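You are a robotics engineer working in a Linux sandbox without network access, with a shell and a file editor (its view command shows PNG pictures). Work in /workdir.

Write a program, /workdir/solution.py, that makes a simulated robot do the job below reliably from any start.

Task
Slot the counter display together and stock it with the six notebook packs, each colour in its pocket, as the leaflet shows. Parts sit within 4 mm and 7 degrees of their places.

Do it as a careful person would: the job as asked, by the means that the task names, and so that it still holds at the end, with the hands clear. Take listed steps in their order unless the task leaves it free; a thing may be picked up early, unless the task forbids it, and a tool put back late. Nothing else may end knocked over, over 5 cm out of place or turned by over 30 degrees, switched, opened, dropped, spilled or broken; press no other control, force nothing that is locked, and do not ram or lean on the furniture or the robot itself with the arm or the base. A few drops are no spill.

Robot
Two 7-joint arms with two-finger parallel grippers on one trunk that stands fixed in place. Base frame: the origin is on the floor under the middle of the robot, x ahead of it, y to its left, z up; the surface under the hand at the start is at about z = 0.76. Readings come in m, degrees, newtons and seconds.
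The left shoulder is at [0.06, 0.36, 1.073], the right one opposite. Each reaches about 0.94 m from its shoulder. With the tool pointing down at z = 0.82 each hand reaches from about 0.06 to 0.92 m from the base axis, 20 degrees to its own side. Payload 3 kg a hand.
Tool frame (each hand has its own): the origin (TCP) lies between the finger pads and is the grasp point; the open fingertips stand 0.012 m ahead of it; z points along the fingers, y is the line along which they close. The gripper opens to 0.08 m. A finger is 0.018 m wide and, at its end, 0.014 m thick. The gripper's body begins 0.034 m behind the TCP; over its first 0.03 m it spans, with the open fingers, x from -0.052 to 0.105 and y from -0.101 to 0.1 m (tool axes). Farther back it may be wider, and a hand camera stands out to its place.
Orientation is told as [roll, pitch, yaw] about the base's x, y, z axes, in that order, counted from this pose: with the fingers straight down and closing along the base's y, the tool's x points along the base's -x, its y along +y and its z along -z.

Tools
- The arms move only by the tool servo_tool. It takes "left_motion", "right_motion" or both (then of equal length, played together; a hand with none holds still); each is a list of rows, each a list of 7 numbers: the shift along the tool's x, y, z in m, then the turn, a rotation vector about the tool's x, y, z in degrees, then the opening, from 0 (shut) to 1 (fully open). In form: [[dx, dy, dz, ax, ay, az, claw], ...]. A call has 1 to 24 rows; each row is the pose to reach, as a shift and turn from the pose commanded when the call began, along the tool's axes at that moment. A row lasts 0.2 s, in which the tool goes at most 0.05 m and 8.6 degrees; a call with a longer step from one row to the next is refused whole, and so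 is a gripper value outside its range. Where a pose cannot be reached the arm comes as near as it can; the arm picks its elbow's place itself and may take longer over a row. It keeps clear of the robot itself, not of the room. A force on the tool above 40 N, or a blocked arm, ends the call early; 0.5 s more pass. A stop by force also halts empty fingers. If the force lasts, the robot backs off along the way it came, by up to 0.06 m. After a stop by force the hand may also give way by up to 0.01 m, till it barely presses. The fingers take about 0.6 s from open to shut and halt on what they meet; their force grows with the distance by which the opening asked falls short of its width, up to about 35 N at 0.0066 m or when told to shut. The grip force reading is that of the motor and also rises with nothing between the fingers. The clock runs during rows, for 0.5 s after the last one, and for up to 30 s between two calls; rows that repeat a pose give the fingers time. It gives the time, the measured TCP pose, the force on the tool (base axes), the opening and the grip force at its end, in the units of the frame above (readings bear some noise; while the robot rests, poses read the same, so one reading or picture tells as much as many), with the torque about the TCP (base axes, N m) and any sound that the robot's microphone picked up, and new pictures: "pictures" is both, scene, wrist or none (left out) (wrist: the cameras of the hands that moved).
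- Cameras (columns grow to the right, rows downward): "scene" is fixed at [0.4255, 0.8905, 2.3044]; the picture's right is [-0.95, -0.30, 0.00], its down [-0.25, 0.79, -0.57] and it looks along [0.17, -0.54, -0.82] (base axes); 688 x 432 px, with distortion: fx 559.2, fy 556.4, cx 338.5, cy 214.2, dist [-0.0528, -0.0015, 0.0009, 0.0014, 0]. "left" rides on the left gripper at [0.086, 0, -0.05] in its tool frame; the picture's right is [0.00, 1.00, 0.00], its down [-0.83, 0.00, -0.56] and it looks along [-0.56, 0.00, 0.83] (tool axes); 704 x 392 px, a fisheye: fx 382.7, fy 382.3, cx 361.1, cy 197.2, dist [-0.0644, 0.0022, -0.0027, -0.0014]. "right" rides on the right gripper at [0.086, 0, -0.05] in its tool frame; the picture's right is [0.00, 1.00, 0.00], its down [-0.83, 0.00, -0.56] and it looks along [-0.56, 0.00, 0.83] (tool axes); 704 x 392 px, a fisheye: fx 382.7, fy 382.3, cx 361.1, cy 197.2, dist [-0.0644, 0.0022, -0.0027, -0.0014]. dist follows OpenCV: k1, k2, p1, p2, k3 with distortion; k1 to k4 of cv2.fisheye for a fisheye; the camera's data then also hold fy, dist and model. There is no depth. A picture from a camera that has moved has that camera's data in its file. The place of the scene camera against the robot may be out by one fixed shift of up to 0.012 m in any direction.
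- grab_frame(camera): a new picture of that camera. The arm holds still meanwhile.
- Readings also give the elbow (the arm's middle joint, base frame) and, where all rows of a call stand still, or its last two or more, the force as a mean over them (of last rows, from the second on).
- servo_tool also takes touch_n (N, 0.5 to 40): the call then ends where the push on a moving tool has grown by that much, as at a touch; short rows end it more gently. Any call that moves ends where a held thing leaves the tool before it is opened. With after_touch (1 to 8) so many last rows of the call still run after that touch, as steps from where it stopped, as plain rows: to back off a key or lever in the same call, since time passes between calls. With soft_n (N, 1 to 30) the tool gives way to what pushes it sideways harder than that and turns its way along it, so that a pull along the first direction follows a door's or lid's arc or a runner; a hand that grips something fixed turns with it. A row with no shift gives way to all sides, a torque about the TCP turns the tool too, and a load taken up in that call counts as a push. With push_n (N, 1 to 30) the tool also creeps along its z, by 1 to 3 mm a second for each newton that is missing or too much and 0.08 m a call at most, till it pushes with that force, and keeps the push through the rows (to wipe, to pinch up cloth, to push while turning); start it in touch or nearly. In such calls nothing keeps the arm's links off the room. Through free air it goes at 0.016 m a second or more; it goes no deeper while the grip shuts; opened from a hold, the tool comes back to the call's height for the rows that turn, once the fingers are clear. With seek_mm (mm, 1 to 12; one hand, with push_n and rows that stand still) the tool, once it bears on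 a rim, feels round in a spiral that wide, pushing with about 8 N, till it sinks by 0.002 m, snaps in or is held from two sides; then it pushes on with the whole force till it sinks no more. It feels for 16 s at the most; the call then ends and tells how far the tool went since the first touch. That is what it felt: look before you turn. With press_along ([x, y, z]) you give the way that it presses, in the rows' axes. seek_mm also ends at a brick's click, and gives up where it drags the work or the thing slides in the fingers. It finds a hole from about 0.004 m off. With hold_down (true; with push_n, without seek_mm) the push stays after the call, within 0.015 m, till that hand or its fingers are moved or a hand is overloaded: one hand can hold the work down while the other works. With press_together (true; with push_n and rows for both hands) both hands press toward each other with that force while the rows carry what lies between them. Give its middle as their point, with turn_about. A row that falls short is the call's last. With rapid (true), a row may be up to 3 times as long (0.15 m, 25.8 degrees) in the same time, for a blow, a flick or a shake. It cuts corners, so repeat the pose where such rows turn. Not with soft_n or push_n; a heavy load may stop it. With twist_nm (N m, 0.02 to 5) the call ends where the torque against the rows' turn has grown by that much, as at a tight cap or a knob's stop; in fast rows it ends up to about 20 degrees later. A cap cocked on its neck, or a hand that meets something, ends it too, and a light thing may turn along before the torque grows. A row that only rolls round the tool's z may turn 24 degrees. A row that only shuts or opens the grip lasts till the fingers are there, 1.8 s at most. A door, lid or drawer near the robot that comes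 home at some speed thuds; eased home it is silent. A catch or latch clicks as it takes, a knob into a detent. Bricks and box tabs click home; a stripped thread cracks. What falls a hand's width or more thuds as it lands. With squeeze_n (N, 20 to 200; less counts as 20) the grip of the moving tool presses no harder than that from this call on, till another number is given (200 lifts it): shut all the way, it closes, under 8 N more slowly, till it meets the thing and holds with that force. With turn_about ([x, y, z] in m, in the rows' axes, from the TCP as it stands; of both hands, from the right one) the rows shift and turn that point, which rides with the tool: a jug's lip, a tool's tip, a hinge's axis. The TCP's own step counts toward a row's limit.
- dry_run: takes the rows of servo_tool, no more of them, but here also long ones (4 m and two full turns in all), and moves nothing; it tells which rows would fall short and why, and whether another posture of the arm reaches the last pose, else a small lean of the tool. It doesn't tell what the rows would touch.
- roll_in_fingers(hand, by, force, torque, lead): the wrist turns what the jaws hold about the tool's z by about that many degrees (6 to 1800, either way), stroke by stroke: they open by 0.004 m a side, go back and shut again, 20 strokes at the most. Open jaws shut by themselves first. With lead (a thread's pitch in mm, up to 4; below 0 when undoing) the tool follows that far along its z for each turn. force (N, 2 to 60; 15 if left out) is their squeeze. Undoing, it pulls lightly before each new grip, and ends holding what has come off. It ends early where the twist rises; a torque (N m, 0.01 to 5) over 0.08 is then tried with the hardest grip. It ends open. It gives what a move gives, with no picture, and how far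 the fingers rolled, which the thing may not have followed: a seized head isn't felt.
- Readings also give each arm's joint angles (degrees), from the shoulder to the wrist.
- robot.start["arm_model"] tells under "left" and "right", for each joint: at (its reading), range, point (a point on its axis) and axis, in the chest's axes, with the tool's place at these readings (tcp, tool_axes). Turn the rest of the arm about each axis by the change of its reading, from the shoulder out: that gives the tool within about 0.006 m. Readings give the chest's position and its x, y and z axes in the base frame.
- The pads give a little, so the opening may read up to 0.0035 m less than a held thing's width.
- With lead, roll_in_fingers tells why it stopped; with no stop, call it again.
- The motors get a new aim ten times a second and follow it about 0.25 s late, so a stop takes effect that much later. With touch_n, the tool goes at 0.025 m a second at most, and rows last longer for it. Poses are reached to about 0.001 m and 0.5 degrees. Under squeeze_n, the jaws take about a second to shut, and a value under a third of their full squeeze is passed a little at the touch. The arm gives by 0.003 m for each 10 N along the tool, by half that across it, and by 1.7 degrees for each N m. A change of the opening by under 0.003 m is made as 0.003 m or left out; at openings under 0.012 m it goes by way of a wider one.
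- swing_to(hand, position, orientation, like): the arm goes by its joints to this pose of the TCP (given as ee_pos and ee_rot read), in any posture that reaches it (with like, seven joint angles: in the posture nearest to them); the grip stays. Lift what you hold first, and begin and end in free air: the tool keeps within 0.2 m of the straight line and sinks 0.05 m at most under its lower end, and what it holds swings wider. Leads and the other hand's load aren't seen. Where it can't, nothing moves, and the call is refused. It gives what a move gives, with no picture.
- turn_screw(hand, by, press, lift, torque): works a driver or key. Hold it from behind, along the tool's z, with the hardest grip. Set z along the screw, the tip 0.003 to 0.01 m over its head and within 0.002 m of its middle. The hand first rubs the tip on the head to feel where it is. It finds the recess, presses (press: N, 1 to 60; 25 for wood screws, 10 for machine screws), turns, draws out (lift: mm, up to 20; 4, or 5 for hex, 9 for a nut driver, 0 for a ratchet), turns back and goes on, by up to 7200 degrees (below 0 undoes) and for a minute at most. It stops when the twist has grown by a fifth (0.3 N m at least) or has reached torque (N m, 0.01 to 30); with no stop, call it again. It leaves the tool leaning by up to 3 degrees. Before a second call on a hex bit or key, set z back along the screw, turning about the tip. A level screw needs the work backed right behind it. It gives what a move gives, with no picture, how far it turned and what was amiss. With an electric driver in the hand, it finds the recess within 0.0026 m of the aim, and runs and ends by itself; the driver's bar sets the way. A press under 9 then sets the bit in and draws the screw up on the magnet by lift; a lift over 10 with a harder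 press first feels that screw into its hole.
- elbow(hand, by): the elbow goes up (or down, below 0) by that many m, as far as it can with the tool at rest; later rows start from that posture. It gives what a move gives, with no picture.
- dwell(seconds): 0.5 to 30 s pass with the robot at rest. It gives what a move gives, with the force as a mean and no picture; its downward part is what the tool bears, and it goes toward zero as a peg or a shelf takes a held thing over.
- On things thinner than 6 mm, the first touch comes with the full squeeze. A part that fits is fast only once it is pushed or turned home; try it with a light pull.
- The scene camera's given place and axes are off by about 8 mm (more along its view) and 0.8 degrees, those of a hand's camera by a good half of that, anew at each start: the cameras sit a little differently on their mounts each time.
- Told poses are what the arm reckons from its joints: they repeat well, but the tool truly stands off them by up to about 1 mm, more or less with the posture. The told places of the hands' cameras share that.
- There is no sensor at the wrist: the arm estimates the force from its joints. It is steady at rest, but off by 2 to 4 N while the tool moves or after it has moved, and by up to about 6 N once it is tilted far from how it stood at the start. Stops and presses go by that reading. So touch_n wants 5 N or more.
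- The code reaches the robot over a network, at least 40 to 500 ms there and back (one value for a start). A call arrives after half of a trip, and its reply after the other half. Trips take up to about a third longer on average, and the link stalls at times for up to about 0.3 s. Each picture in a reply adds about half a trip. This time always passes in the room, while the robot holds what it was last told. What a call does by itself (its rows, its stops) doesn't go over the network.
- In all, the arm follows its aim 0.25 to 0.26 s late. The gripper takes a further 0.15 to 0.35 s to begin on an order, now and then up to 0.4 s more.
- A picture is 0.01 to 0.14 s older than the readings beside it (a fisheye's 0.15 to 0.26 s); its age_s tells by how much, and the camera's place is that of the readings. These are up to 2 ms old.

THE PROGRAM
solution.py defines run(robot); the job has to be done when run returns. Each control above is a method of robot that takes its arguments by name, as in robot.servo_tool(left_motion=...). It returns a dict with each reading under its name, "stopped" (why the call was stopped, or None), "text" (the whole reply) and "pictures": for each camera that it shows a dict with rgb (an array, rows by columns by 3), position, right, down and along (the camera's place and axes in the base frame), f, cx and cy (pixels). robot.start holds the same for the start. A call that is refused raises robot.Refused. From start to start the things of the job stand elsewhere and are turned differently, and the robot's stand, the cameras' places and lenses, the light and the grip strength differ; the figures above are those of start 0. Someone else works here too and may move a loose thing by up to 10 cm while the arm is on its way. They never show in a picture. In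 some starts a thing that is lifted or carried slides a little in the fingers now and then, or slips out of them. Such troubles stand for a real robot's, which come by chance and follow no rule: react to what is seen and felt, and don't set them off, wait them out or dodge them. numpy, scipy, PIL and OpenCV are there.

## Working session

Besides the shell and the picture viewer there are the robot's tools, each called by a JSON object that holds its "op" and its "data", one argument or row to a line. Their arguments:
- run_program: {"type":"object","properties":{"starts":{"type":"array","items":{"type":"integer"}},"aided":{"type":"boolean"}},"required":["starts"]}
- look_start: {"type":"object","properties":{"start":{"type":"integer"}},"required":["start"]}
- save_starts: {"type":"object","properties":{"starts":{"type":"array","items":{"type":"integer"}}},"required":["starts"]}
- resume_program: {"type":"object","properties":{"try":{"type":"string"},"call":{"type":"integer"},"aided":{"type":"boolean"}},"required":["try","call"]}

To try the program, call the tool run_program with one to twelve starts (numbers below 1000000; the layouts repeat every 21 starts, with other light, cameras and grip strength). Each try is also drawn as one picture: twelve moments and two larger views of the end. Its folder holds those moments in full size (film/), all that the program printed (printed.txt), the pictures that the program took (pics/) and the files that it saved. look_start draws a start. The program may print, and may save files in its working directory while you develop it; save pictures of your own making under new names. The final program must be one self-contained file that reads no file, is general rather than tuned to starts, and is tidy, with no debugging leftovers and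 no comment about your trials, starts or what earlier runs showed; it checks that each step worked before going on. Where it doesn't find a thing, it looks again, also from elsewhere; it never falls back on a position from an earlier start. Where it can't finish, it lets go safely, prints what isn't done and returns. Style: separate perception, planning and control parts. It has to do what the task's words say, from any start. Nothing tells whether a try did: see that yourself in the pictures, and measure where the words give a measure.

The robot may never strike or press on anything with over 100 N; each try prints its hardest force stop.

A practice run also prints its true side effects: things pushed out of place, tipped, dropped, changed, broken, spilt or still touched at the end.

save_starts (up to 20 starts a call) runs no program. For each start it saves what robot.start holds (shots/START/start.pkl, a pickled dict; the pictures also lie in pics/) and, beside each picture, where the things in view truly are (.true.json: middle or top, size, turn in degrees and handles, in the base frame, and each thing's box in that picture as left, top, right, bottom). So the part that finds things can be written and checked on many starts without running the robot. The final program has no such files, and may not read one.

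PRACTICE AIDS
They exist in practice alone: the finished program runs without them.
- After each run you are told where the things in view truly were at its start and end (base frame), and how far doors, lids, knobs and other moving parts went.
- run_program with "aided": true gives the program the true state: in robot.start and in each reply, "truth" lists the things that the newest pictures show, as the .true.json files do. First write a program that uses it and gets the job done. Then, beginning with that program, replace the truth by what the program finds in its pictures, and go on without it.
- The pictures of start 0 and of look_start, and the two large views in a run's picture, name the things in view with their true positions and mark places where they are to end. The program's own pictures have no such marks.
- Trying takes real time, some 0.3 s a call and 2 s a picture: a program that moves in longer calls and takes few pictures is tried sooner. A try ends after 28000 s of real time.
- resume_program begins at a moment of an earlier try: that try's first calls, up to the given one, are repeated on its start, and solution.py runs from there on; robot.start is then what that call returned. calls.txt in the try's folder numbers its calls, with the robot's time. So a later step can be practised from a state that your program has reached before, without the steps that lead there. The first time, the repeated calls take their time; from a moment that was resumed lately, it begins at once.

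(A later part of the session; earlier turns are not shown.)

```bash
cd /workdir; cat src/c_planning.py src/d_control.py
```

```text
# ======================================================================================
# PLANNING
# ======================================================================================

DOWN = np.diag([-1.0, 1.0, -1.0, 1.0])          # the tool with its fingers straight down
SIDE = {"left": 1, "right": -1}
OTHER = {"left": "right", "right": "left"}
SHOULDER = {hand: np.array([0.06, 0.36 * SIDE[hand], 1.073]) for hand in HANDS}
UPPER_ARM, FOREARM, FOREARM_KINK, WRIST_OFFSET, WRIST_TO_TCP = 0.3266, 0.3928, 12.0, 0.088, 0.207
LONGEST_STRETCH, SHORTEST_STRETCH, FARTHEST_ACROSS = 0.711, 0.24, 0.28
TWIST_MIDDLE, TWIST_SPAN = -45.0, 157.0         # of the last joint
CAMERA_IN_TOOL, CAMERA_DIP = np.array([0.086, 0, -0.05]), 56.0


def tool_pose(position, yaw=0.0, pitch=0.0):
    return pose(position, yaw, pitch) @ DOWN


def backed_off(tool, distance):
    return tool @ pose((0, 0, -distance))


def wrist(hand, tool):
    """The wrist's distance from the shoulder and the last joint's angle, with the elbow up."""
    axis = tool[:3, 2]
    forearm = flange = tool[:3, 3] - WRIST_TO_TCP * axis - SHOULDER[hand]
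    for _ in range(2):
        out = unit(forearm - (forearm @ axis) * axis)
        centre = flange - WRIST_OFFSET * out
        length = np.linalg.norm(centre)
        cosine = (length ** 2 + FOREARM ** 2 - UPPER_ARM ** 2) / (2 * length * FOREARM)
        droop = np.arccos(min(cosine, 1.0)) + np.radians(FOREARM_KINK)
        under = unit(centre * centre[2] / length ** 2 - EZ)
        forearm = centre / length * np.cos(droop) + under * np.sin(droop)
    twist = SIDE[hand] * np.degrees(np.arctan2(-out @ tool[:3, 1], -out @ tool[:3, 0]))
    return length, TWIST_MIDDLE + wrap(twist - TWIST_MIDDLE)


def reaches(hand, tool):
    length, twist = wrist(hand, tool)
    return (SHORTEST_STRETCH <= length <= LONGEST_STRETCH and abs(twist - TWIST_MIDDLE) <= TWIST_SPAN
            and -SIDE[hand] * tool[1, 3] <= FARTHEST_ACROSS)


def within_reach(hand, tool):
    """The pose, drawn toward the shoulder as far as the arm's length demands."""
    for _ in range(6):
        excess = wrist(hand, tool)[0] - LONGEST_STRETCH
        if excess <= 0:
            break
        tool = pose(unit((SHOULDER[hand] - tool[:3, 3]) * (1, 1, 0)) * (excess + 0.0003)) @ tool
    return tool


def leg(hand, start, end, step=0.04, turn=7.5):
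    """Poses along a straight line, with the tool turning the way round that the wrist can go."""
    def coordinates(tool):
        tilt = unit(np.cross(-EZ, tool[:3, 2])) * np.degrees(np.arccos(np.clip(-tool[2, 2], -1, 1)))
        out = tool[:3, 3] - SHOULDER[hand]
        middle = np.degrees(np.arctan2(out[1], out[0])) + TWIST_MIDDLE * SIDE[hand]
        yaw = yaw_of(step_pose([0, 0, 0, *-tilt]) @ tool @ DOWN)
        return np.r_[tool[:3, 3], tilt[:2], middle + wrap(yaw - middle)]

    first, change = coordinates(start), coordinates(end) - coordinates(start)
    if gap_between(start, end)[1] < 10:
        change[5] = wrap(change[5])
    count = int(max(np.linalg.norm(change[:3]) / step, np.linalg.norm(change[3:]) / turn)) + 1
    return [step_pose([*values[:5], 0]) @ pose(yaw=values[5]) @ DOWN
            for values in (first + change * (i + 1) / count for i in range(count))]


def box_gaps(first, second, poses):
    """For each pose of the first boxes in the frame of the second, a lower bound of their
    distance, from the axes that may separate them. Boxes come as (lows, highs)."""
    turns = poses[:, :3, :3]
    own, eye = turns.transpose(0, 2, 1), np.broadcast_to(np.eye(3), turns.shape)
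    mixed = np.cross(eye[:, :, None], own[:, None] + (1e-7, 2e-7, 3e-7)).reshape(-1, 9, 3)
    axes = np.concatenate([eye, own, unit(mixed)], axis=1)
    middles = (first[0] + first[1]) / 2 @ own + poses[:, None, :3, 3]
    at_first = axes @ middles.transpose(0, 2, 1)
    half_first = np.abs(axes @ turns) @ (first[1] - first[0]).T / 2
    at_second, half_second = axes @ (second[0] + second[1]).T / 2, np.abs(axes) @ (second[1] - second[0]).T / 2
    gaps = np.abs(at_first[..., None] - at_second[:, :, None]) - half_first[..., None] - half_second[:, :, None]
    return gaps.max(1).min((1, 2))


def clearance(movers, poses, scene, most=0.06):
    """For each pose, the room between the scene and the bodies that ride in that pose's frame."""
    poses = np.reshape(poses, (-1, 4, 4))
    room = np.full(len(poses), most)
    for mover, body in itertools.product(movers, scene):
        relative = inverse(body.pose) @ poses @ mover.pose
        middles = relative[:, :3, :3] @ mover.shape.middle + relative[:, :3, 3]
        outside = np.maximum(np.abs(middles - body.shape.middle) - body.shape.size / 2, 0)
        near = np.linalg.norm(outside, axis=1) - np.linalg.norm(mover.shape.size) / 2 < room
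        if near.any():
            gaps = box_gaps((mover.shape.lows, mover.shape.highs), (body.shape.lows, body.shape.highs),
                            relative[near])
            room[near] = np.minimum(room[near], gaps)
    return room


def hand_movers(opening, load=None, grip=None):
    """The bodies that ride with a tool: the hand, and what it holds."""
    movers = hand_bodies(np.eye(4), opening)
    return movers + [Body(load.kind, inverse(grip))] if load else movers


def route(hand, start, goal, movers, scene):
    """Up, across and down, at the lowest height that leaves enough room."""
    floor = max(start[2, 3], goal[2, 3])
    wanted = min(0.035, 0.9 * clearance(movers, goal, scene)[0])
    best = None
    for height in np.arange(floor, max(1.33, floor + 0.01), 0.025):
        corners = [start, *(within_reach(hand, raised(end, height - end[2, 3])) for end in (start, goal)), goal]
        pairs = [pair for pair in zip(corners, corners[1:])]
        up, across, down = (clearance(movers, leg(hand, *pair, 0.012, 4), scene).min() for pair in pairs)
        room = min(across, wanted) + 3 * min(up, down, 0)
        if best is None or room > best[0] + 0.002:
            best = room, min(across, up, down), pairs
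        if room >= wanted:
            break
    _, room, pairs = best
    path = [tool for pair in pairs if max(gap_between(*pair)) > 1e-4 for tool in leg(hand, *pair)]
    return [within_reach(hand, tool) for tool in path[:-1]] + [goal], room


def lift_for(movers, tool, scene, room):
    """How far the tool has to be raised till its bodies have that much room."""
    lifts = np.arange(0, 0.3, 0.001)
    enough = clearance(movers, [raised(tool, lift) for lift in lifts], scene, room + 0.001) >= room
    return lifts[np.argmax(enough)]


class Grasp:
    """A way to take a part: the hand, and the tool's pose in the part's frame."""

    def __init__(self, hand, grip, cost):
        self.hand, self.grip, self.cost = hand, grip, cost


def both_ways(*values):
    return sorted({sign * value for value in values for sign in (-1, 1)})


# For each kind of part: places along its top edge, depths of the fingertips under that edge,
# and turns of the tool about its closing line.
RISER_DEPTH = 0.013
GRIPS = {
    "panel": ((NOTCH_AT[-1],), (0.024,), (0,)),
    **dict.fromkeys([*BOARD_HEIGHT, "header"], (both_ways(0, 0.035, 0.05, 0.058, 0.068), (0.024, 0.018, 0.012), (0,))),
    **dict.fromkeys(["low riser", "tall riser"], (both_ways(0, 0.015, 0.03), (RISER_DEPTH,), both_ways(0, 20))),
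    "pack": (both_ways(0, 0.012, 0.024, 0.034), (0.0175,), both_ways(0, 15, 30)),
    "post": ((0,), (0.024,), both_ways(*range(0, 70, 6))),
}


def width_of(part):
    return 0.029 if part.kind == "pack" else part.shape.size[1]


def gape_for(part):
    """How far the fingers open round a part."""
    return width_of(part) + 0.011


def hold_for(part):
    """The opening to ask for and the hardest squeeze: the risers are light cartons."""
    if "riser" in part.kind:
        return width_of(part) - 0.004, 20
    return 0.0, 24 if part.kind == "pack" else 200


def grasps(part):
    for hand, along, depth, pitch, yaw in itertools.product(HANDS, *GRIPS[part.kind], (0, 180)):
        grip = tool_pose((along, 0, part.shape.size[2] - depth + FINGER_TIP)) @ pose(pitch=pitch, yaw=yaw)
        camera = apply(grip, CAMERA_IN_TOOL)
        if part.kind == "post":
            poor_view = camera[2] < grip[2, 3] + 0.045
        else:
            poor_view = camera[0] * along < 0
        yield Grasp(hand, grip, 20 * abs(along) - 100 * depth + abs(pitch) / 20 + 2 * poor_view)


def turns_of(part):
    """The turns that leave a part looking the same."""
    return [pose(yaw=yaw) for yaw in ((0, 180) if "riser" in part.kind else (0,))]


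def cost_of(grasp):
    return np.inf if grasp is None else grasp.cost


def in_reach(grasp, place):
    """Whether the hand can hold the part there, and a little above."""
    return all(reaches(grasp.hand, raised(place @ grasp.grip, lift)) for lift in (0, 0.035))


def plan_grasp(part, scene, goal=None, goal_scene=(), least=0.002):
    """The best grasp that has reach and room both where the part is and at its goal."""
    others = [body for body in scene if body is not part]
    places = [part.pose] if goal is None else [part.pose, goal]
    options = [grasp for grasp in grasps(part) if all(in_reach(grasp, place) for place in places)]
    for grasp in options:
        grasp.cost += sum(3 * max(0, wrist(grasp.hand, place @ grasp.grip)[0] - 0.5) for place in places)
    best = None
    for grasp in sorted(options, key=lambda option: option.cost):
        if best and grasp.cost >= best.cost:
            break
        approach = [backed_off(part.pose @ grasp.grip, back) for back in (0, 0.015, 0.03)]
        rooms = [clearance(hand_movers(gape_for(part)), approach, others).min()]
        if goal is not None:
            rooms.append(clearance(hand_movers(gape_for(part)), goal @ grasp.grip, goal_scene)[0])
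        grasp.cost += sum(200 * max(0, 0.01 - room) for room in rooms)
        if min(rooms) >= least and (best is None or grasp.cost < best.cost):
            best = grasp
    return best


def looking_pose(target, bearing, distance, dip=CAMERA_DIP, tilt=0.0):
    """The tool's pose whose camera sees the target from that far, along that bearing and dip."""
    tool = tool_pose((0, 0, 0), bearing, -tilt)
    ray = pose(yaw=bearing, pitch=dip)[:3, 0]
    return pose(target - distance * ray - apply(tool, CAMERA_IN_TOOL)) @ tool


def plan_lookout(hand, target, bearings, scene, keep_off=(), distances=(0.24, 0.28, 0.32, 0.36, 0.4, 0.45),
                 slants=((45, 0), (35, 12), (60, 0))):
    """Where an empty hand can stand to see the target: near to it, and along a liked bearing."""
    options = itertools.product(enumerate(bearings), enumerate(distances), enumerate(slants))
    movers = hand_movers(FULL_OPENING)
    for (_, bearing), (_, distance), (_, slant) in sorted(options, key=lambda o: sum(rank for rank, _ in o)):
        tool = looking_pose(target, bearing, distance, *slant)
        if (reaches(hand, tool) and tool[2, 3] > TABLE_Z + 0.06 and clearance(movers, tool, scene)[0] >= 0.03
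                and clearance(movers, tool, keep_off, 0.08)[0] >= 0.07):
            return tool
    return None


TABLE_FRONT = 0.39                              # no thing is set down nearer than this
SITE_X, SITE_YAW = 0.53, -90.0
SITE_SHIFT, SITE_TURN = 0.015, 6.0              # how near to the site is near enough


def plan_site(plinth, scene):
    """Where the display is to be built: facing the robot, in reach of both hands, clear of the racks."""
    sites = [pose((SITE_X, y, TABLE_Z), SITE_YAW) for y in np.arange(-0.12, 0.121, 0.01)]
    deep = Body("plinth", pose((0, 0.05, 0)), Shape().block(*plinth.shape.size[:2] + (0, 0.1), PLINTH_TOP))
    room = clearance([deep], sites, scene, 0.06)
    return sites[int(np.argmax(room - 0.2 * np.abs([site[1, 3] for site in sites])))]


def turn_to(place, goal):
    return wrap(yaw_of(goal) - yaw_of(place))


def swept_by(plinth, site):
    """The room that the plinth takes on its way to the site, and with the fingertips that turn it there."""
    shift, turn = site[:3, 3] - plinth.pose[:3, 3], turn_to(plinth.pose, site)
    wide = Shape().block(*plinth.shape.size[:2] + 0.04 * (abs(turn) > SITE_TURN), PLINTH_TOP)
    return ([Body("plinth", pose(shift * share) @ plinth.pose) for share in np.linspace(0, 1, 6)]
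            + [Body("plinth", site @ pose(yaw=-turn * share), wide) for share in np.linspace(0, 1, 2 + int(abs(turn) / 12))])


def free_run(hand, tools, scene):
    """The first of these poses, as far as the shut hand has reach and room."""
    tools = list(itertools.takewhile(lambda tool: reaches(hand, tool), tools))
    return tools and tools[:np.argmin(np.r_[clearance(hand_movers(0.0), tools, scene, 0.01) >= 0.008, False])]


def plan_drag(plinth, site, scene):
    """Fingertips on the plinth's leading rim draw it toward the site. Returns the hand and its poses."""
    shift = site[:3, 3] - plinth.pose[:3, 3]
    heading, rim = unit(shift @ plinth.pose[:3, :3]), plinth.shape.size[:2] / 2 - 0.017
    point = apply(plinth.pose, heading / np.max(np.abs(heading[:2]) / rim) + (PLINTH_TOP + FINGER_TIP) * EZ)
    runs = [(hand, free_run(hand, [tool_pose(point + shift * share, yaw * SIDE[hand])
                                   for share in np.linspace(0, 1, 20)], scene))
            for hand, yaw in itertools.product(HANDS, (-90, -45, -135, 0))]
    return max(((hand, run) for hand, run in runs if len(run) > 3), default=None,
               key=lambda option: len(option[1]) - wrist(option[0], option[1][0])[0])


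def plan_turn(plinth, site, scene):
    """Both hands take the plinth between their shut fingertips and turn it toward the site as far as
    they can. Returns each hand's pose in the plinth's frame, and the plinth's poses."""
    turn, half, movers = turn_to(plinth.pose, site), plinth.shape.size / 2, hand_movers(0.0)
    shift = site[:3, 3] - plinth.pose[:3, 3]
    places = [pose(shift * min(1, share * abs(turn) / 30)) @ plinth.pose @ pose(yaw=turn * share)
              for share in np.linspace(0, 1, 2 + int(abs(turn) / 3))]

    def holds(hand, out):
        sideways = np.sign(turn) * np.cross(EZ, out)
        for share, yaw in itertools.product(both_ways(0, 0.5, 1), range(0, 360, 45)):
            lever = share * min(0.07, np.abs(sideways) @ half - 0.025)
            away = np.abs(out) @ half + np.abs(out @ pose(yaw=yaw)[:3, :3]) @ (0.009, 0.017, 0) + 0.007
            grip = tool_pose(out * away + sideways * lever + (0.014 + FINGER_TIP) * EZ, yaw)
            tools = itertools.takewhile(lambda tool: SIDE[hand] * (tool[1, 3] - plinth.pose[1, 3]) > 0.06,
                                        (place @ grip for place in places))
            run = free_run(hand, tools, scene)
            if len(run) >= min(4, len(places)):
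                yield grip, lever, len(run), SIDE[hand] * run[len(run) // 2][1, 0]

    options = []
    for out in (EX, EY, -EX, -EY):
        for pair in itertools.product(holds("left", out), holds("right", -out)):
            grips, levers, counts, cameras_out = zip(*pair)
            if 0 <= sum(levers) <= 0.08:
                options.append((min(counts) + sum(cameras_out) / 2 - 10 * abs(levers[0] - levers[1]), min(counts), grips))
    for _, count, (left, right) in sorted(options, key=lambda option: -option[0]):
        if clearance(movers, inverse(right) @ left, movers, 0.1)[0] >= 0.085:
            return {"left": left, "right": right}, places[:count]
    return None


def plan_nudge(riser, scene):
    """A riser that has no room for the hand round it is drawn along its length by a fingertip on
    its top, till it has. Returns the hand and its poses."""
    others, shape = [body for body in scene if body is not riser], [Body(riser.kind, np.eye(4))]
    top = apply(riser.pose, (0, 0, riser.shape.size[2] + FINGER_TIP))
    for distance in sorted(both_ways(*np.arange(0.02, 0.25, 0.02)), key=abs):
        shifts = [pose(riser.pose[:3, 0] * distance * share) for share in np.linspace(0.1, 1, 10)]
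        moved = Body(riser.kind, shifts[-1] @ riser.pose)
        if (moved.middle[0] < TABLE_FRONT or clearance(shape, [s @ riser.pose for s in shifts], others).min() < 0.008
                or plan_grasp(moved, others, least=0.008) is None):
            continue
        for hand, tilt, yaw in itertools.product(sorted(HANDS, key=lambda h: -SIDE[h] * top[1]), (0, 15), range(0, 360, 30)):
            tool = tool_pose(top, yaw, 0) @ pose(pitch=-tilt)
            path = [tool, *(shift @ tool for shift in shifts)]
            if all(reaches(hand, step) for step in path) and clearance(hand_movers(0), path, others).min() >= 0.008:
                return hand, path
    return None


def table_spots(near, span):
    """Places on the strip of table in front of the racks, the nearest first."""
    spots = [pose((x, y, TABLE_Z), yaw) for x in np.arange(TABLE_FRONT, 0.6, 0.025) for y in np.arange(*span, 0.025)
             for yaw in (0, 90) if (y > span[0] + 0.04 if yaw else x > TABLE_FRONT + 0.02)]
    return sorted(spots, key=lambda spot: np.linalg.norm(spot[:3, 3] - near))


STAND_PULL, STAND_TURN = 0.04, 20.0             # well short of putting it out of place


def plan_pull(rack, scene):
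    """Where a rack is to be drawn so that its parts come within reach. The post stand, which
    stays there, is drawn only a little and turned to face the arm."""
    base = rack[0]
    origin, yaw = base.pose[:3, 3], yaw_of(base.pose)
    if base.kind == "post stand":
        way = unit((SHOULDER["left" if origin[1] > 0 else "right"] - origin) * (1, 1, 0))
        turn = np.clip(wrap(np.degrees(np.arctan2(way[1], way[0])) + 90 - yaw, 180), -STAND_TURN, STAND_TURN)
        goals = [pose(origin + way * STAND_PULL * share, yaw + turn) for share in (1, 0.75, 0.5, 0.25, 0)]
    else:
        goals = [base.pose @ pose((0, -pull, 0)) for pull in np.arange(0.025, 0.2, 0.01)]
        goals = [goal for goal in goals if all_in_reach(rack, pose((0.008, 0, 0)) @ goal)]
    return next((goal for goal in goals if clearance([Body(base.kind, np.eye(4))], goal, scene)[0] >= 0.008), None)


def all_in_reach(rack, place):
    """Whether the rack's parts could be taken from straight above, were it at that place."""
    motion = place @ inverse(rack[0].pose)
    return all(any(grasp.grip[2, 2] < -0.99 and in_reach(grasp, motion @ part.pose) for grasp in grasps(part))
               for part in rack[1:])


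# ======================================================================================
# CONTROL
# ======================================================================================

GIVE = 0.0004                                   # of an arm, for each newton
PLAIN_POSTURE = [30, -30, 0, 140, 0, 65, 30]


class Trouble(Exception):
    """A step did not go as planned."""


class FellShort(Trouble):
    """A hand came only near to its goal."""


class Arms:
    """Moves the arms through poses of the base frame, and keeps their latest readings."""

    ROWS = 22

    def __init__(self, robot):
        self.robot, self.state = robot, robot.start
        self.aim = {hand: self.tool(hand) for hand in HANDS}
        self.claw = {hand: min(1.0, self.opening(hand) / FULL_OPENING) for hand in HANDS}

    def tool(self, hand):
        roll, pitch, yaw = self.state[f"{hand}_ee_rot"]
        return pose(self.state[f"{hand}_ee_pos"], yaw, pitch, roll) @ DOWN

    def opening(self, hand):
        return self.state[f"{hand}_gripper_width"]

    def force(self, hand):
        return np.array(self.state[f"{hand}_contact_force"])

    def holds(self, hand):
        """Whether something keeps the fingers wider apart than they were told."""
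        return self.opening(hand) > self.claw[hand] * FULL_OPENING + 0.0018

    def picture(self, hand):
        return self.robot.grab_frame(camera=hand)["pictures"][hand]

    def follow(self, paths, **options):
        """Takes each hand through its poses, one row each. Returns why it stopped early, if so."""
        for first in range(0, max(map(len, paths.values())), self.ROWS):
            pieces = {hand: path[first:first + self.ROWS] for hand, path in paths.items()}
            motions = {f"{hand}_motion": [[*pose_step(inverse(self.aim[hand]) @ tool).tolist(), self.claw[hand]]
                                          for tool in piece] for hand, piece in pieces.items()}
            self.state = self.robot.servo_tool(**motions, **options)
            for hand, piece in pieces.items():
                self.aim[hand] = self.tool(hand) if self.state["stopped"] else piece[-1]
            if self.state["stopped"]:
                return self.state["stopped"]
        return None

    def travel(self, hand, path):
        """A move through free air."""
        stopped = self.follow({hand: path})
        distance, angle = gap_between(self.tool(hand), path[-1])
        if not stopped and (distance > 0.002 or angle > 1):
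            self.aim[hand] = self.tool(hand)
            stopped = self.follow({hand: leg(hand, self.aim[hand], path[-1]) + path[-1:]})
            distance, angle = gap_between(self.tool(hand), path[-1])
        if stopped:
            raise Trouble(f"the {hand} hand was {stopped}")
        if distance > 0.008 or angle > 3:
            self.aim[hand] = self.tool(hand)
            raise FellShort(f"the {hand} hand fell short of its goal")
        self.aim[hand] = blend(self.aim[hand], self.tool(hand), 0.3)

    def straight(self, hand, goal, step=0.03):
        self.travel(hand, leg(hand, self.aim[hand], goal, step))

    def wound_up(self, hand):
        """Whether the elbow has wandered off to one side."""
        return not -80 < self.state[f"{hand}_joint angles"][2] < 25

    def unwind(self, hand, tool):
        """Takes up the plain posture for this pose; the hand may swing wide meanwhile."""
        turn = Rotation.from_matrix((tool @ DOWN)[:3, :3]).as_euler("xyz", degrees=True)
        self.state = self.robot.swing_to(hand=hand, position=tool[:3, 3].tolist(), orientation=turn.tolist(),
                                         like=PLAIN_POSTURE)
        self.aim[hand] = self.tool(hand) if self.state["stopped"] else tool

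    def settle(self, hand, goal, point, tolerance=0.0003):
        """Goes to the pose, then trims it till a point of the tool's frame reads as in place."""
        self.straight(hand, goal, 0.015)
        for _ in range(3):
            miss = apply(goal, point) - apply(self.tool(hand), point)
            if np.linalg.norm(miss) < tolerance:
                break
            self.follow({hand: [pose(0.8 * miss) @ self.aim[hand]] * 2})

    def probe(self, hand, shifts, newtons=8.0):
        """Moves through shifts from the present aim till the tool touches. Tells whether it did."""
        stopped = self.follow({hand: [pose(shift) @ self.aim[hand] for shift in shifts]}, touch_n=newtons)
        return stopped is not None

    def wiggle(self, hand, frame, width):
        """Presses down lightly while the tool sways along and about the axes of a level frame."""
        phases = np.linspace(0, 2 * np.pi, self.ROWS + 1)[1:]
        sways = [pose((0.5 * width * np.sin(3 * phase), width * np.sin(2 * phase), 0), 200 * width * np.sin(3 * phase))
                 for phase in phases]
        self.follow({hand: [frame @ sway @ inverse(frame) @ self.aim[hand] for sway in sways]},
                    push_n=7, press_along=(-self.aim[hand][2, :3]).tolist())
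        self.aim[hand] = raised(self.tool(hand), -GIVE * max(0, self.force(hand)[2]))

    def carry_between(self, motions):
        """Both hands press toward each other while they make these motions."""
        self.follow({hand: [motion @ self.aim[hand] for motion in motions] for hand in HANDS},
                    push_n=12, press_together=True)
        self.aim = {hand: self.tool(hand) for hand in HANDS}

    def set_opening(self, hand, width, squeeze=200):
        claw = float(np.clip(width / FULL_OPENING, 0, 1))
        if claw != self.claw[hand]:
            self.claw[hand] = claw
            self.follow({hand: [self.aim[hand]] * 2}, squeeze_n=squeeze)
```

```bash
cd /workdir; sed -n 1,330p src/e_job.py
```

```text
# ======================================================================================
# JOB
# ======================================================================================

REST = {hand: tool_pose((0.38, 0.57 * SIDE[hand], 1.06)) for hand in HANDS}
SURVEYS = (
    (("left", (0.4, 0.22, 1.12), 0, 0), ("left", (0.6, 0.25, 1.12), 0, 0),
     ("right", (0.4, -0.2, 1.12), 0, 0), ("right", (0.62, -0.2, 1.13), -25, 0),
     ("right", (0.74, -0.4, 1.13), 10, -10)),
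    (("left", (0.42, 0.45, 1.15), -50, 0), ("left", (0.66, 0.3, 1.15), -90, 0),
     ("left", (0.42, 0.15, 1.15), 30, 0), ("right", (0.42, -0.15, 1.15), -30, 0),
     ("right", (0.45, -0.5, 1.15), 40, 0), ("right", (0.72, -0.2, 1.15), -40, -10)),
)
GOOD_FIT = 0.5
ATTEMPTS = 4
SEATED = 0.007                                  # a part this near to its floor is past all narrows


class Table:
    """What stands where, as far as the pictures have shown. A group is a thing on the table,
    followed by the parts that it holds."""

    def __init__(self):
        self.mounts = {hand: np.eye(4) for hand in HANDS}
        self.display = loaded("plinth")
        self.racks = [loaded("board rack", BOARD_RACK), loaded("pack rack", PACK_RACK),
                      loaded("post stand", POST_STAND)]
        self.loose = []

    @property
    def groups(self):
        return [self.display, *self.racks, *self.loose]

    @property
    def racked(self):
        return [body for rack in self.racks for body in rack]

    def scene(self, without=()):
        return [body for group in self.groups for body in group if body not in without]

    def group_of(self, body):
        return next(group for group in self.groups if body in group)

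    def remove(self, body):
        self.group_of(body).remove(body)
        self.loose = [group for group in self.loose if group]

    def read(self, views):
        """Finds the whole kit. Returns the name of something that it could not find, if any."""
        scene = []
        for group in [self.display, *self.racks]:
            find(views, group, scene)
            scene += group
            if support(views, group, scene) < 0.7 * GOOD_FIT:
                return group[0].kind
        self.loose = []
        self.calibrate(views, self.groups)
        wanted = ["low riser", "tall riser"] * 2
        while wanted:
            riser = find_loose(views, set(wanted), self.scene())
            if riser is None:
                return wanted[0]
            wanted.remove(riser.kind)
            self.loose.append([riser])
        self.calibrate(views, self.groups)
        packs = self.racks[1][1:]
        for pack, colour in zip(packs, pack_colours(views, packs, self.scene())):
            pack.name = f"{colour} pack"
        return None

    def calibrate(self, views, groups):
        """Finds how each camera truly sits on its hand, from its views of things of known shape."""
        mounts = {hand: Freedom([view for view in views if view.hand == hand], [0.003, 0.003, 0.008] + [0.4] * 3)
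                  for hand in HANDS}
        for view in views:
            view.pose = view.told @ self.mounts[view.hand]
        refine(views, [body for group in groups for body in group], self.scene(),
               [*mounts.values(), *map(on_table, groups), *unsteady(views)], (6, 4, 2.5, 2))
        for hand, freedom in mounts.items():
            self.mounts[hand] = self.mounts[hand] @ step_pose(freedom.moved)

    def confirm(self, views, group, span=0.012, held=()):
        """Looks for a group near where it was. Tells whether it is there."""
        before, scene = group[0].pose, [*self.scene(), *held]
        level = pose((*before[:2, 3], TABLE_Z), yaw_of(before))
        place_bodies(group, level)
        search(views, group, scene, level, [span, span, 0, 0, 0, 300 * span], budget=1500)
        refine(views, group, scene, [on_table(group), *unsteady(views)])
        if support(views, group, scene) >= GOOD_FIT:
            return True
        place_bodies(group, level)
        return False

    def find_again(self, views, group):
        """Looks far and wide for a group that is no longer where it was."""
        before, others = group[0].pose, self.scene(without=group)
        starts = [before @ pose((x, y, 0), yaw) for x, y, yaw in
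                  itertools.product((-0.08, 0, 0.08), (-0.08, 0, 0.08), (-30, 0, 30))]
        for look in (lambda: hunt(views, group, others, starts, 0.04, 15), lambda: find(views, group, others)):
            look()
            if support(views, group, self.scene()) >= GOOD_FIT:
                return True
            place_bodies(group, before)
        return False

    def measure_part(self, views, part, spread, spans):
        """Fits one part on its own, beside the group that it stands in."""
        fit = fit_near(views, part, [], self.scene(), part.pose, spans,
                       lambda: [Freedom([part], spread, part.pose)])
        return fit >= 0.8 * GOOD_FIT

    def measure_held(self, views, part, tool, span):
        """Fits a held part and the display at once; the first view is that of the holding hand.
        A post shows too little of its ends to tell how high it is held."""
        frame, ends = pose(tool[:3, 3] - part.pose[:3, 3]) @ part.pose, part.kind != "post"
        fit = fit_near(views, part, self.display, [*self.scene(), part], frame,
                       [span * ends, min(span, 0.003), span * ends, 0, 1000 * span, 0],
                       lambda: [Freedom([part], [0.001 + 0.002 * ends, 0.001, 0.003 * ends, 0.4, 3, 0.4], frame),
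                                Freedom(self.display, [0.002, 0.002, 0.001, 0.15, 0.15, 0.5], self.display[0].pose),
                                *unsteady(views[1:], 0.001, 0.3)])
        return fit >= 0.8 * GOOD_FIT


def leaflet():
    """The leaflet's steps: the name of each part, and its place on the plinth."""
    steps = [("panel", panel_place(x)) for x in SLOT_X]
    steps += [(kind, board_place(kind)) for kind in BOARD_HEIGHT]
    steps += [(kind, pocket_place(row, side)) for row, kind in ((1, "low riser"), (2, "tall riser"))
              for side in (0, 1)]
    steps += [(f"{colour} pack", pocket_place(row, side, POCKET_FLOOR[row]))
              for row, colours in enumerate(POCKETS) for side, colour in enumerate(colours)]
    return steps + [("post", post_place(x)) for x in HOLE_X] + [("header", HEADER_PLACE)]


class Job:
    def __init__(self, robot):
        self.arms, self.table = Arms(robot), Table()
        self.held = {}                  # hand: (part, the tool's pose in the part's frame)
        self.steps = leaflet()
        self.site, self.homes = None, {}

    # ---- Moving and looking

    def view(self, hand):
        arms = self.arms
        return View(arms.picture(hand), hand, self.table.mounts[hand],
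                    {h: arms.tool(h) for h in HANDS}, {h: arms.opening(h) for h in HANDS})

    def movers(self, hand):
        return hand_movers(self.arms.opening(hand), *self.held.get(hand, ()))

    def hand_at(self, hand, tool=None):
        bodies = self.movers(hand)
        move_bodies(bodies, self.arms.aim[hand] if tool is None else tool)
        return bodies

    def go(self, hand, goal, make_way=True):
        """Takes a hand and its load along a free route; an idle hand in the way goes to rest first."""
        other, start = OTHER[hand], self.arms.aim[hand]
        path, room = route(hand, start, goal, self.movers(hand), self.table.scene())
        if room < -0.002:
            raise Trouble(f"there is no free way for the {hand} hand")
        if make_way and other not in self.held:
            if clearance(self.movers(hand), path, self.hand_at(other), 0.08).min() < 0.065:
                self.rest(other)
        self.arms.travel(hand, path)

    def rest(self, hand):
        with suppress(FellShort):
            self.go(hand, REST[hand], make_way=False)
        if self.arms.wound_up(hand):
            self.arms.unwind(hand, REST[hand])

    def look_from(self, hand, tool):
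        self.arms.set_opening(hand, FULL_OPENING)
        with suppress(FellShort):
            self.go(hand, tool)
        return self.view(hand)

    def look_at(self, hand, target, bearings, **options):
        """A view of the target by an empty hand, whose bearings count toward the other side."""
        keep_off = self.hand_at(OTHER[hand]) if OTHER[hand] in self.held else []
        tool = plan_lookout(hand, target, [-SIDE[hand] * bearing for bearing in bearings],
                            self.table.scene(), keep_off, **options)
        if tool is None:
            raise Trouble(f"the {hand} hand finds no place to look from")
        return self.look_from(hand, tool)

    def survey(self):
        views = []
        for hand in HANDS:
            self.arms.straight(hand, raised(self.arms.aim[hand], 1.12 - self.arms.aim[hand][2, 3]))
        for stations in SURVEYS:
            for hand in HANDS:
                self.arms.straight(OTHER[hand], raised(REST[OTHER[hand]], 0.06), 0.045)
                for _, position, yaw, pitch in (station for station in stations if station[0] == hand):
                    self.arms.straight(hand, tool_pose(position, yaw, pitch), 0.045)
                    views.append(self.view(hand))
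            missing = self.table.read(views)
            if missing is None:
                return
        raise Trouble(f"the {missing} was not found")

    def locate(self, group, views, span=0.012):
        """Makes sure of a group's place from these views, or else from further ones."""
        held = [body for hand in self.held for body in self.hand_at(hand)[2:]]
        if self.table.confirm(views, group, span, held):
            return
        target = group[0].middle
        hands = sorted((hand for hand in HANDS if hand not in self.held), key=lambda h: -SIDE[h] * target[1])
        views = []
        for bearings in ((0, 30), (60, 90), (-40, -20)):
            views.append(self.look_at(hands[0], target, bearings, distances=(0.42, 0.48, 0.55), slants=((58, 0), (45, 0))))
            if self.table.find_again(views, group):
                return
        raise Trouble(f"the {group[0].name} is lost")

    # ---- Taking and putting down

    def take(self, part, plan):
        """Grips a part. The plan gives the grasp for the part's present place."""
        group = self.table.group_of(part)
        for _ in range(6):
            grasp = plan()
            if grasp is None:
                raise Trouble(f"the {part.name} cannot be gripped where it is")
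            hand, before = grasp.hand, part.pose
            above = within_reach(hand, backed_off(part.pose @ grasp.grip, 0.065))
            views = [self.look_from(hand, above)]
            self.locate(group, views)
            if gap_between(before, part.pose)[0] > 0.008 or gap_between(before, part.pose)[1] > 5:
                continue
            if part is not group[0] and not self.table.measure_part(views, part, [0.001, 0.0007, 0, 1, 0, 0.5], (0.004, 0, 0, 4.5, 0, 0)):
                raise Trouble(f"the {part.name} is not in its rack")
            if self.close_on(part, grasp):
                return hand
        raise Trouble(f"the {part.name} could not be gripped")

    def close_on(self, part, grasp):
        arms, hand, tool, width = self.arms, grasp.hand, part.pose @ grasp.grip, width_of(part)
        arms.set_opening(hand, gape_for(part))
        arms.straight(hand, within_reach(hand, backed_off(tool, 0.035)))
        stopped = arms.follow({hand: leg(hand, arms.aim[hand], tool, 0.005)}, touch_n=8)
        if not stopped:
            arms.settle(hand, tool, np.zeros(3), 0.0006)
            asked, squeeze = hold_for(part)
            arms.set_opening(hand, asked, squeeze)
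            if max(asked + 0.002, width - 0.003) < arms.opening(hand) < width + 0.003:
                self.held[hand] = part, grasp.grip
                return True
            arms.set_opening(hand, gape_for(part))
        arms.straight(hand, within_reach(hand, backed_off(tool, 0.04)))
        return False

    def lift_out(self, hand):
        part, grip = self.held[hand]
        self.table.remove(part)
        up = (self.arms.aim[hand] @ inverse(grip))[:3, 2]
        self.arms.straight(hand, pose(0.035 * up) @ self.arms.aim[hand], 0.008)

    def let_go(self, hand):
        part, grip = self.held.pop(hand)
        self.arms.set_opening(hand, gape_for(part))
        away = raised(backed_off(self.arms.aim[hand], 0.035), 0.01)
        self.arms.straight(hand, within_reach(hand, away), 0.012)

    def lower(self, hand, distance, newtons=8.0, narrows=()):
        """Goes down that far, gently at first, at last and past the narrows, which are given as depths.
        Returns how much of the way is left."""
        start = self.arms.tool(hand)[2, 3]
        depths = np.linspace(0, distance, int(np.ceil(distance / 0.0011)) + 1)[1:]
        near = np.abs(depths[:, None] - [0.003, *narrows, distance - 0.003]).min(1) < 0.0045
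        self.arms.probe(hand, [-depth * EZ for depth in depths[near | (np.arange(len(depths)) % 8 == 0)]], newtons)
        return distance - (start - self.arms.tool(hand)[2, 3])

    # ---- Making room

    def frame_at_site(self):
        return [Body("plinth", self.site), *(Body(kind, self.site @ place) for kind, place in self.steps
                                             if kind == "panel" or kind in BOARD_HEIGHT),
                *self.table.display[1:]]

    def clear_away(self, zone):
        """Sets aside the risers that stand in the zone, or where they could not be gripped later."""
        table, frame, goals = self.table, self.frame_at_site(), {}

        def fine(riser, others):
            place = next(place for name, place in self.steps if name == riser.kind)
            pocket = raised(self.site @ place, self.drop_height(riser))
            return (clearance([Body(riser.kind, np.eye(4))], riser.pose, zone)[0] >= 0.02
                    and any(plan_grasp(riser, others + frame, pocket @ turn, frame) for turn in turns_of(riser)))

        def plan(riser):
            others = table.scene(without=[riser])
            low, high = sorted(rack[0].pose[1, 3] for rack in table.racks[:2])
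            spots = table_spots(riser.pose[:3, 3], (low - 0.115, high + 0.25))
            rooms = clearance([Body(riser.kind, np.eye(4))], spots, [*others, *frame, *zone])
            for margin, (spot, room) in itertools.product((0.05, 0.025), zip(spots, rooms)):
                if room >= margin and fine(Body(riser.kind, spot), others):
                    options = [(plan_grasp(riser, others, spot @ turn, others), spot @ turn) for turn in turns_of(riser)]
                    options = [option for option in options if option[0]]
                    if options:
                        grasp, goals[riser] = min(options, key=lambda option: option[0].cost)
                        return grasp
            return None

        for _ in range(12):
            risers = [riser for riser, in table.loose
                      if not fine(riser, table.scene(without=[riser, *table.display]))]
            if not risers:
                return
            free = [riser for riser in risers if plan_grasp(riser, table.scene())]
            if not free:
                self.nudge(risers[0])
                continue
            riser = max(free, key=lambda body: body.middle[2])
            hand = self.take(riser, lambda: plan(riser))
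            self.lift_out(hand)
            self.go(hand, raised(goals[riser] @ self.held[hand][1], 0.015))
            self.lower(hand, 0.017)
            riser.pose = goals[riser]
            table.loose.append([riser])
            self.let_go(hand)
        raise Trouble("the risers could not be set aside")

    def nudge(self, riser):
        plan = plan_nudge(riser, self.table.scene())
        if plan is None:
```

```bash
cd /workdir; sed -n 330,660p src/e_job.py
```

```text
        if plan is None:
            raise Trouble(f"the {riser.name} is hemmed in")
        self.drag(self.table.group_of(riser), *plan, 6)

    def bring_plinth(self):
        """Slides the plinth to where both hands reach all of it, and turns it to face the robot."""
        table, plinth = self.table, self.table.display[0]
        self.site = plan_site(plinth, table.racked)
        for attempt in range(12):
            distance, angle = gap_between(plinth.pose, self.site)
            slack = 1 + attempt // 8
            if distance < slack * SITE_SHIFT and angle < slack * SITE_TURN:
                self.site = plinth.pose
                return
            if distance > SITE_SHIFT * (1 if angle < SITE_TURN else 1.6):
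                self.drag_plinth()
            else:
                self.turn_plinth()
        raise Trouble("the plinth could not be brought within reach")

    def hover(self, tools, group):
        """Brings shut hands over these poses. Tells whether the group still stands as it did."""
        before = group[0].pose
        for hand in HANDS:
            if hand not in tools or len(tools) > 1 and hand == "right":
                self.rest(hand)
        for hand, tool in tools.items():
            self.arms.set_opening(hand, 0)
            self.go(hand, raised(tool, 0.05), make_way=False)
        self.locate(group, [self.view(hand) for hand in tools])
        distance, angle = gap_between(before, group[0].pose)
        return distance < 0.005 and angle < 2

    def rise_and_see(self, hands, group):
        aim = self.arms.aim
        self.arms.follow({hand: [raised(aim[hand], lift) for lift in (0.01, 0.04, 0.07, 0.1)] for hand in hands})
        aim.update({hand: self.arms.tool(hand) for hand in hands})
        self.locate(group, [self.view(hand) for hand in hands], 0.03)

    def drag(self, group, hand, tools, newtons):
        """Draws a thing over the table with shut fingertips on its top."""
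        arms = self.arms
        if self.hover({hand: tools[0]}, group):
            arms.straight(hand, raised(tools[0], 0.006))
            if self.lower(hand, 0.012, 6) > 0.001:
                start = arms.tool(hand)
                path = [pose(tool[:3, 3] - tools[0][:3, 3]) @ arms.aim[hand] for tool in tools]
                arms.follow({hand: path[:1] * 2 + path}, push_n=newtons)
                arms.aim[hand] = arms.tool(hand)
                move_bodies(group, pose((arms.tool(hand) - start)[:3, 3] * (1, 1, 0)))
            self.rise_and_see([hand], group)

    def drag_plinth(self):
        display = self.table.display
        self.clear_away(swept_by(display[0], self.site))
        plan = plan_drag(display[0], self.site, self.table.scene(without=display))
        if plan is None:
            raise Trouble("no hand gets at the plinth")
        self.drag(display, *plan, 15)

    def turn_plinth(self):
        arms, display = self.arms, self.table.display
        self.clear_away(swept_by(display[0], self.site))
        plan = plan_turn(display[0], self.site, self.table.scene(without=display))
        if plan is None:
            plan = plan_turn(display[0], self.site, self.table.racked)
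            if plan is None:
                raise Trouble("there is no room to turn the plinth")
            hands = [body for grip in plan[0].values() for place in plan[1] for body in hand_bodies(place @ grip, 0)]
            self.clear_away(swept_by(display[0], self.site) + hands)
        grips, places = plan
        tools = {hand: places[0] @ grip for hand, grip in grips.items()}
        if not self.hover(tools, display):
            return
        down = {hand: [raised(tool, lift) for lift in np.linspace(0.045, 0, 10)] for hand, tool in tools.items()}
        if not arms.follow(down, touch_n=10):
            arms.carry_between([np.eye(4)] * 10)
            arms.carry_between([place @ inverse(places[0]) for place in places])
            place_bodies(display, places[-1])
            apart = unit(arms.tool("left")[:3, 3] - arms.tool("right")[:3, 3])
            arms.follow({hand: [pose(apart * SIDE[hand] * 0.008) @ arms.aim[hand]] * 2 for hand in HANDS})
        self.rise_and_see(HANDS, display)

    def calibrate(self):
        plinth, views = self.table.display[0], []
        for hand in HANDS:
            for bearing, distance in ((0, 0.24), (85, 0.3), (160, 0.24), (60, 0.2)):
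                views.append(self.look_at(hand, plinth.middle, (bearing, bearing - 20, bearing + 20),
                                          distances=distance + np.array([0, 0.04, 0.08, 0.14]), slants=((60, 0),)))
        self.locate(self.table.display, views)
        self.table.calibrate(views, [self.table.display])

    def slide_rack(self, rack, goal):
        """Slides a rack over the table by the foremost part in it."""
        table = self.table
        self.clear_away([Body(rack[0].kind, goal)])
        handle = min(rack[1:], key=lambda part: part.middle[0])
        hand = self.take(handle, lambda: plan_grasp(handle, table.scene(), goal @ inverse(rack[0].pose) @ handle.pose,
                                                    table.scene(without=rack)))
        motion = goal @ inverse(rack[0].pose)
        self.arms.follow({hand: leg(hand, self.arms.aim[hand], motion @ self.arms.aim[hand], 0.005, 2)})
        move_bodies(rack, motion)
        self.let_go(hand)

    def pull_rack(self, rack):
        goal = plan_pull(rack, self.table.scene(without=[*rack, *(riser for riser, in self.table.loose)]))
        if goal is not None:
            self.homes.setdefault(rack[0], rack[0].pose)
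            self.slide_rack(rack, goal)

    def return_racks(self):
        """A rack that was drawn far goes back as soon as its far parts are out."""
        for rack in self.table.racks:
            home = self.homes.get(rack[0])
            if home is not None and rack[0].kind != "post stand" and rack[1:] and all_in_reach(rack, home):
                if gap_between(rack[0].pose, home)[0] > 0.03:
                    self.slide_rack(rack, home)

    # ---- Fitting a part

    def drop_height(self, part):
        """Fingers do not fit into a pocket, so a riser is let go from the pocket's mouth."""
        if "riser" not in part.kind:
            return 0.0
        wall = BOARD_HEIGHT["high board" if part.kind == "low riser" else "tall board"]
        return wall - part.shape.size[2] + RISER_DEPTH + 0.003

    def fetch(self, name, place):
        """Takes the handiest part of that name. Returns the hand and the place, turned to suit it."""
        table, places = self.table, {}

        def plan(part):
            options = [(plan_grasp(part, table.scene(), raised(table.display[0].pose @ place @ turn, self.drop_height(part)),
                                   table.scene(without=[part])), place @ turn) for turn in turns_of(part)]
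            grasp, places[part] = min(options, key=lambda option: cost_of(option[0]))
            return grasp

        def choose():
            parts = [part for part in table.scene(without=table.display) if part.name == name]
            return min(parts, key=lambda part: (name != "panel" and cost_of(plan(part)), part.middle[0]))

        part = choose()
        group = table.group_of(part)
        if name == "post":
            too_far = group[0] not in self.homes and max(cost_of(plan(post)) for post in group[1:]) > 0.5
        else:
            too_far = part is not group[0] and not any(in_reach(grasp, part.pose) for grasp in grasps(part))
        if too_far:
            self.pull_rack(group)
        elif part is group[0] and plan(part) is None:
            self.clear_away([])
        part = choose()
        hand = self.take(part, lambda: plan(part))
        part.goal = places[part]
        self.lift_out(hand)
        return hand

    def watch(self, hand, target, kind):
        """The other hand's view of the place where the part goes in."""
        bearings = {"panel": (70, 55, 85), "post": (100, 115, 85)}.get(kind, (45, 30, 60))
        return self.look_at(OTHER[hand], target, bearings)

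    def align(self, hand, place, lift, span, watcher=None):
        """Measures the held part against the display, then brings it that high over its place.
        Returns by how much its foot was off."""
        part, grip = self.held[hand]
        views = [self.view(hand), watcher or self.view(OTHER[hand])]
        tool = self.arms.tool(hand)
        part.pose = tool @ inverse(grip)
        self.locate(self.table.display, views, 0.004)
        if not self.table.measure_held(views, part, tool, span):
            raise Trouble(f"the {part.name} is not to be seen in the fingers")
        grip = inverse(part.pose) @ tool
        self.held[hand] = part, grip
        goal = self.table.display[0].pose @ raised(place, lift)
        foot = np.outer((-0.5, 0.5), part.shape.size * EX)
        miss = np.abs(apply(goal, foot) - apply(part.pose, foot))[:, :2].max()
        self.arms.settle(hand, goal @ grip, apply(inverse(grip), foot[1]))
        return miss

    def insert(self, hand, place):
        table, arms = self.table, self.arms
        part, grip = self.held[hand]
        plinth, drop = table.display[0], self.drop_height(part)
        if part.kind == "panel":
            corner = pose((0.07, 0, 0))
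            entering = place @ corner @ pose(pitch=2.5) @ inverse(corner)
        elif part.kind in POCKETED:
            entering = pose((0, -0.0015, 0)) @ place
        else:
            entering = place
        body = [Body(part.kind, np.eye(4))]
        high = lift_for(body, plinth.pose @ entering, table.display, 0.014) + 0.02
        low = lift_for(body, plinth.pose @ entering, table.display, 0.004) + 0.003 * (part.kind == "post")
        self.go(hand, plinth.pose @ raised(entering, high) @ grip)
        watcher = self.watch(hand, apply(plinth.pose @ raised(entering, low), (0, 0, 0.02)), part.kind)
        self.align(hand, entering, low + 0.002, 0.012, watcher)
        for attempt in range(6):
            for _ in range(3):
                if self.align(hand, entering, low, 0.003) < 0.0012:
                    break
            if part.kind == "panel":
                self.slot_in(hand, entering, place)
            elif part.kind in POCKETED:
                self.slide_in(hand, place, drop)
            else:
                self.work_in(hand, place)
            if self.height_over(hand, place) < (drop + 0.003 if drop else SEATED):
                return
            arms.straight(hand, raised(arms.aim[hand], low - self.height_over(hand, place)), 0.01)
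            arms.straight(hand, plinth.pose @ raised(entering, low + 0.002) @ self.held[hand][1], 0.01)
        raise Trouble(f"the {part.name} does not go in")

    def height_over(self, hand, place):
        """How high the held part is over that place on the plinth."""
        return (self.arms.tool(hand) - self.table.display[0].pose @ place @ self.held[hand][1])[2, 3]

    def work_in(self, hand, place):
        """Lowers the held part into its place. Where it catches, it is wiggled under a light push."""
        part = self.held[hand][0]
        for _ in range(4):
            height = self.height_over(hand, place)
            self.lower(hand, height + 0.0035, 8, [height - NOTCH_ENTRY] * (part.kind in BOARD_HEIGHT))
            height = self.height_over(hand, place)
            if height < SEATED:
                return
            self.arms.wiggle(hand, raised(self.table.display[0].pose @ place, height), 0.002)
            if not SEATED < self.height_over(hand, place) < height - 0.002:
                return

    def slide_in(self, hand, place, drop):
        """A pocket's back wall is higher than its front: the part keeps off that wall till it is
        past its top, and then goes down close along it."""
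        arms = self.arms
        if self.lower(hand, 0.011) < 0.002:
            arms.follow({hand: [pose(self.table.display[0].pose[:3, 1] * 0.002) @ arms.aim[hand]] * 2})
            if drop:
                self.lower(hand, self.height_over(hand, place) - drop)
            else:
                self.work_in(hand, place)

    def slot_in(self, hand, entering, place):
        """A panel's back corner finds the slot first; then its foot follows and is levelled."""
        arms, across = self.arms, self.table.display[0].pose[:3, 0]
        grip, deep = self.held[hand][1], SLOT_DEPTH - 0.012
        for width in (0, 0.003, 0.0045):
            if self.height_over(hand, entering) > deep + 0.003:
                if width:
                    sweep = [across * width * share - 0.001 * EZ for share in np.sin(np.linspace(0, 2 * np.pi, 21))]
                    arms.follow({hand: [pose(shift) @ arms.aim[hand] for shift in sweep]})
                self.lower(hand, self.height_over(hand, entering) - deep, 6)
        if self.height_over(hand, entering) <= deep + 0.003:
            level = arms.aim[hand] @ inverse(entering @ grip) @ place @ grip
            arms.follow({hand: leg(hand, arms.aim[hand], level, 0.002, 0.8)})
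            self.lower(hand, self.height_over(hand, place) + 0.0035)

    def check(self, hand, part, place):
        """Measures where the part has come to stand on the display."""
        table = self.table
        part.pose = table.display[0].pose @ place
        table.display.append(part)
        self.arms.set_opening(hand, FULL_OPENING)
        views = [self.view(hand), self.view(OTHER[hand])]
        self.locate(table.display, views, 0.004)
        seen = table.measure_part(views, part, [0.002, 0.001, 0.0005, 1, 0.5, 0.5], (0.003, 0.002, 0, 0, 0, 0))
        middle = pose(part.shape.middle)
        distance, angle = gap_between(table.display[0].pose @ place @ middle, part.pose @ middle)
        if not seen or distance > 0.005 or angle > 5:
            print(f"the {part.name} does not sit in its place")

    def fit(self, name, place):
        for hand in HANDS:
            if self.arms.wound_up(hand) and hand not in self.held:
                self.rest(hand)
        hand = next(iter(self.held), None) or self.fetch(name, place)
        part = self.held[hand][0]
        self.insert(hand, part.goal)
        self.let_go(hand)
        self.check(hand, part, part.goal)

    # ---- The whole job

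    def recover(self):
        """Brings the hands back into free air after a step that went wrong."""
        arms = self.arms
        for hand in HANDS:
            if hand in self.held and not arms.holds(hand):
                self.find_dropped(hand)

    def find_dropped(self, hand):
        part, grip = self.held.pop(hand)
        last = self.arms.tool(hand) @ inverse(grip)
        part.pose = pose((*last[:2, 3], TABLE_Z), yaw_of(last))
        self.table.loose.append([part])
        self.arms.set_opening(hand, FULL_OPENING)
        self.arms.straight(hand, within_reach(hand, raised(self.arms.aim[hand], 0.08)))
        self.locate([part], [self.view(hand)], 0.04)

    def persist(self, step, *arguments):
        for _ in range(ATTEMPTS - 1):
            try:
                return step(*arguments)
            except Trouble as trouble:
                print(f"Trying again: {trouble}.")
                self.recover()
        return step(*arguments)

    def work(self):
        for step in (self.survey, self.bring_plinth, self.calibrate):
            self.persist(step)
        while self.steps:
            self.persist(self.fit, *self.steps[0])
            self.steps.pop(0)
            self.persist(self.return_racks)


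def run(robot):
    job = Job(robot)
    job.work()
    for hand in HANDS:
        job.rest(hand)
```

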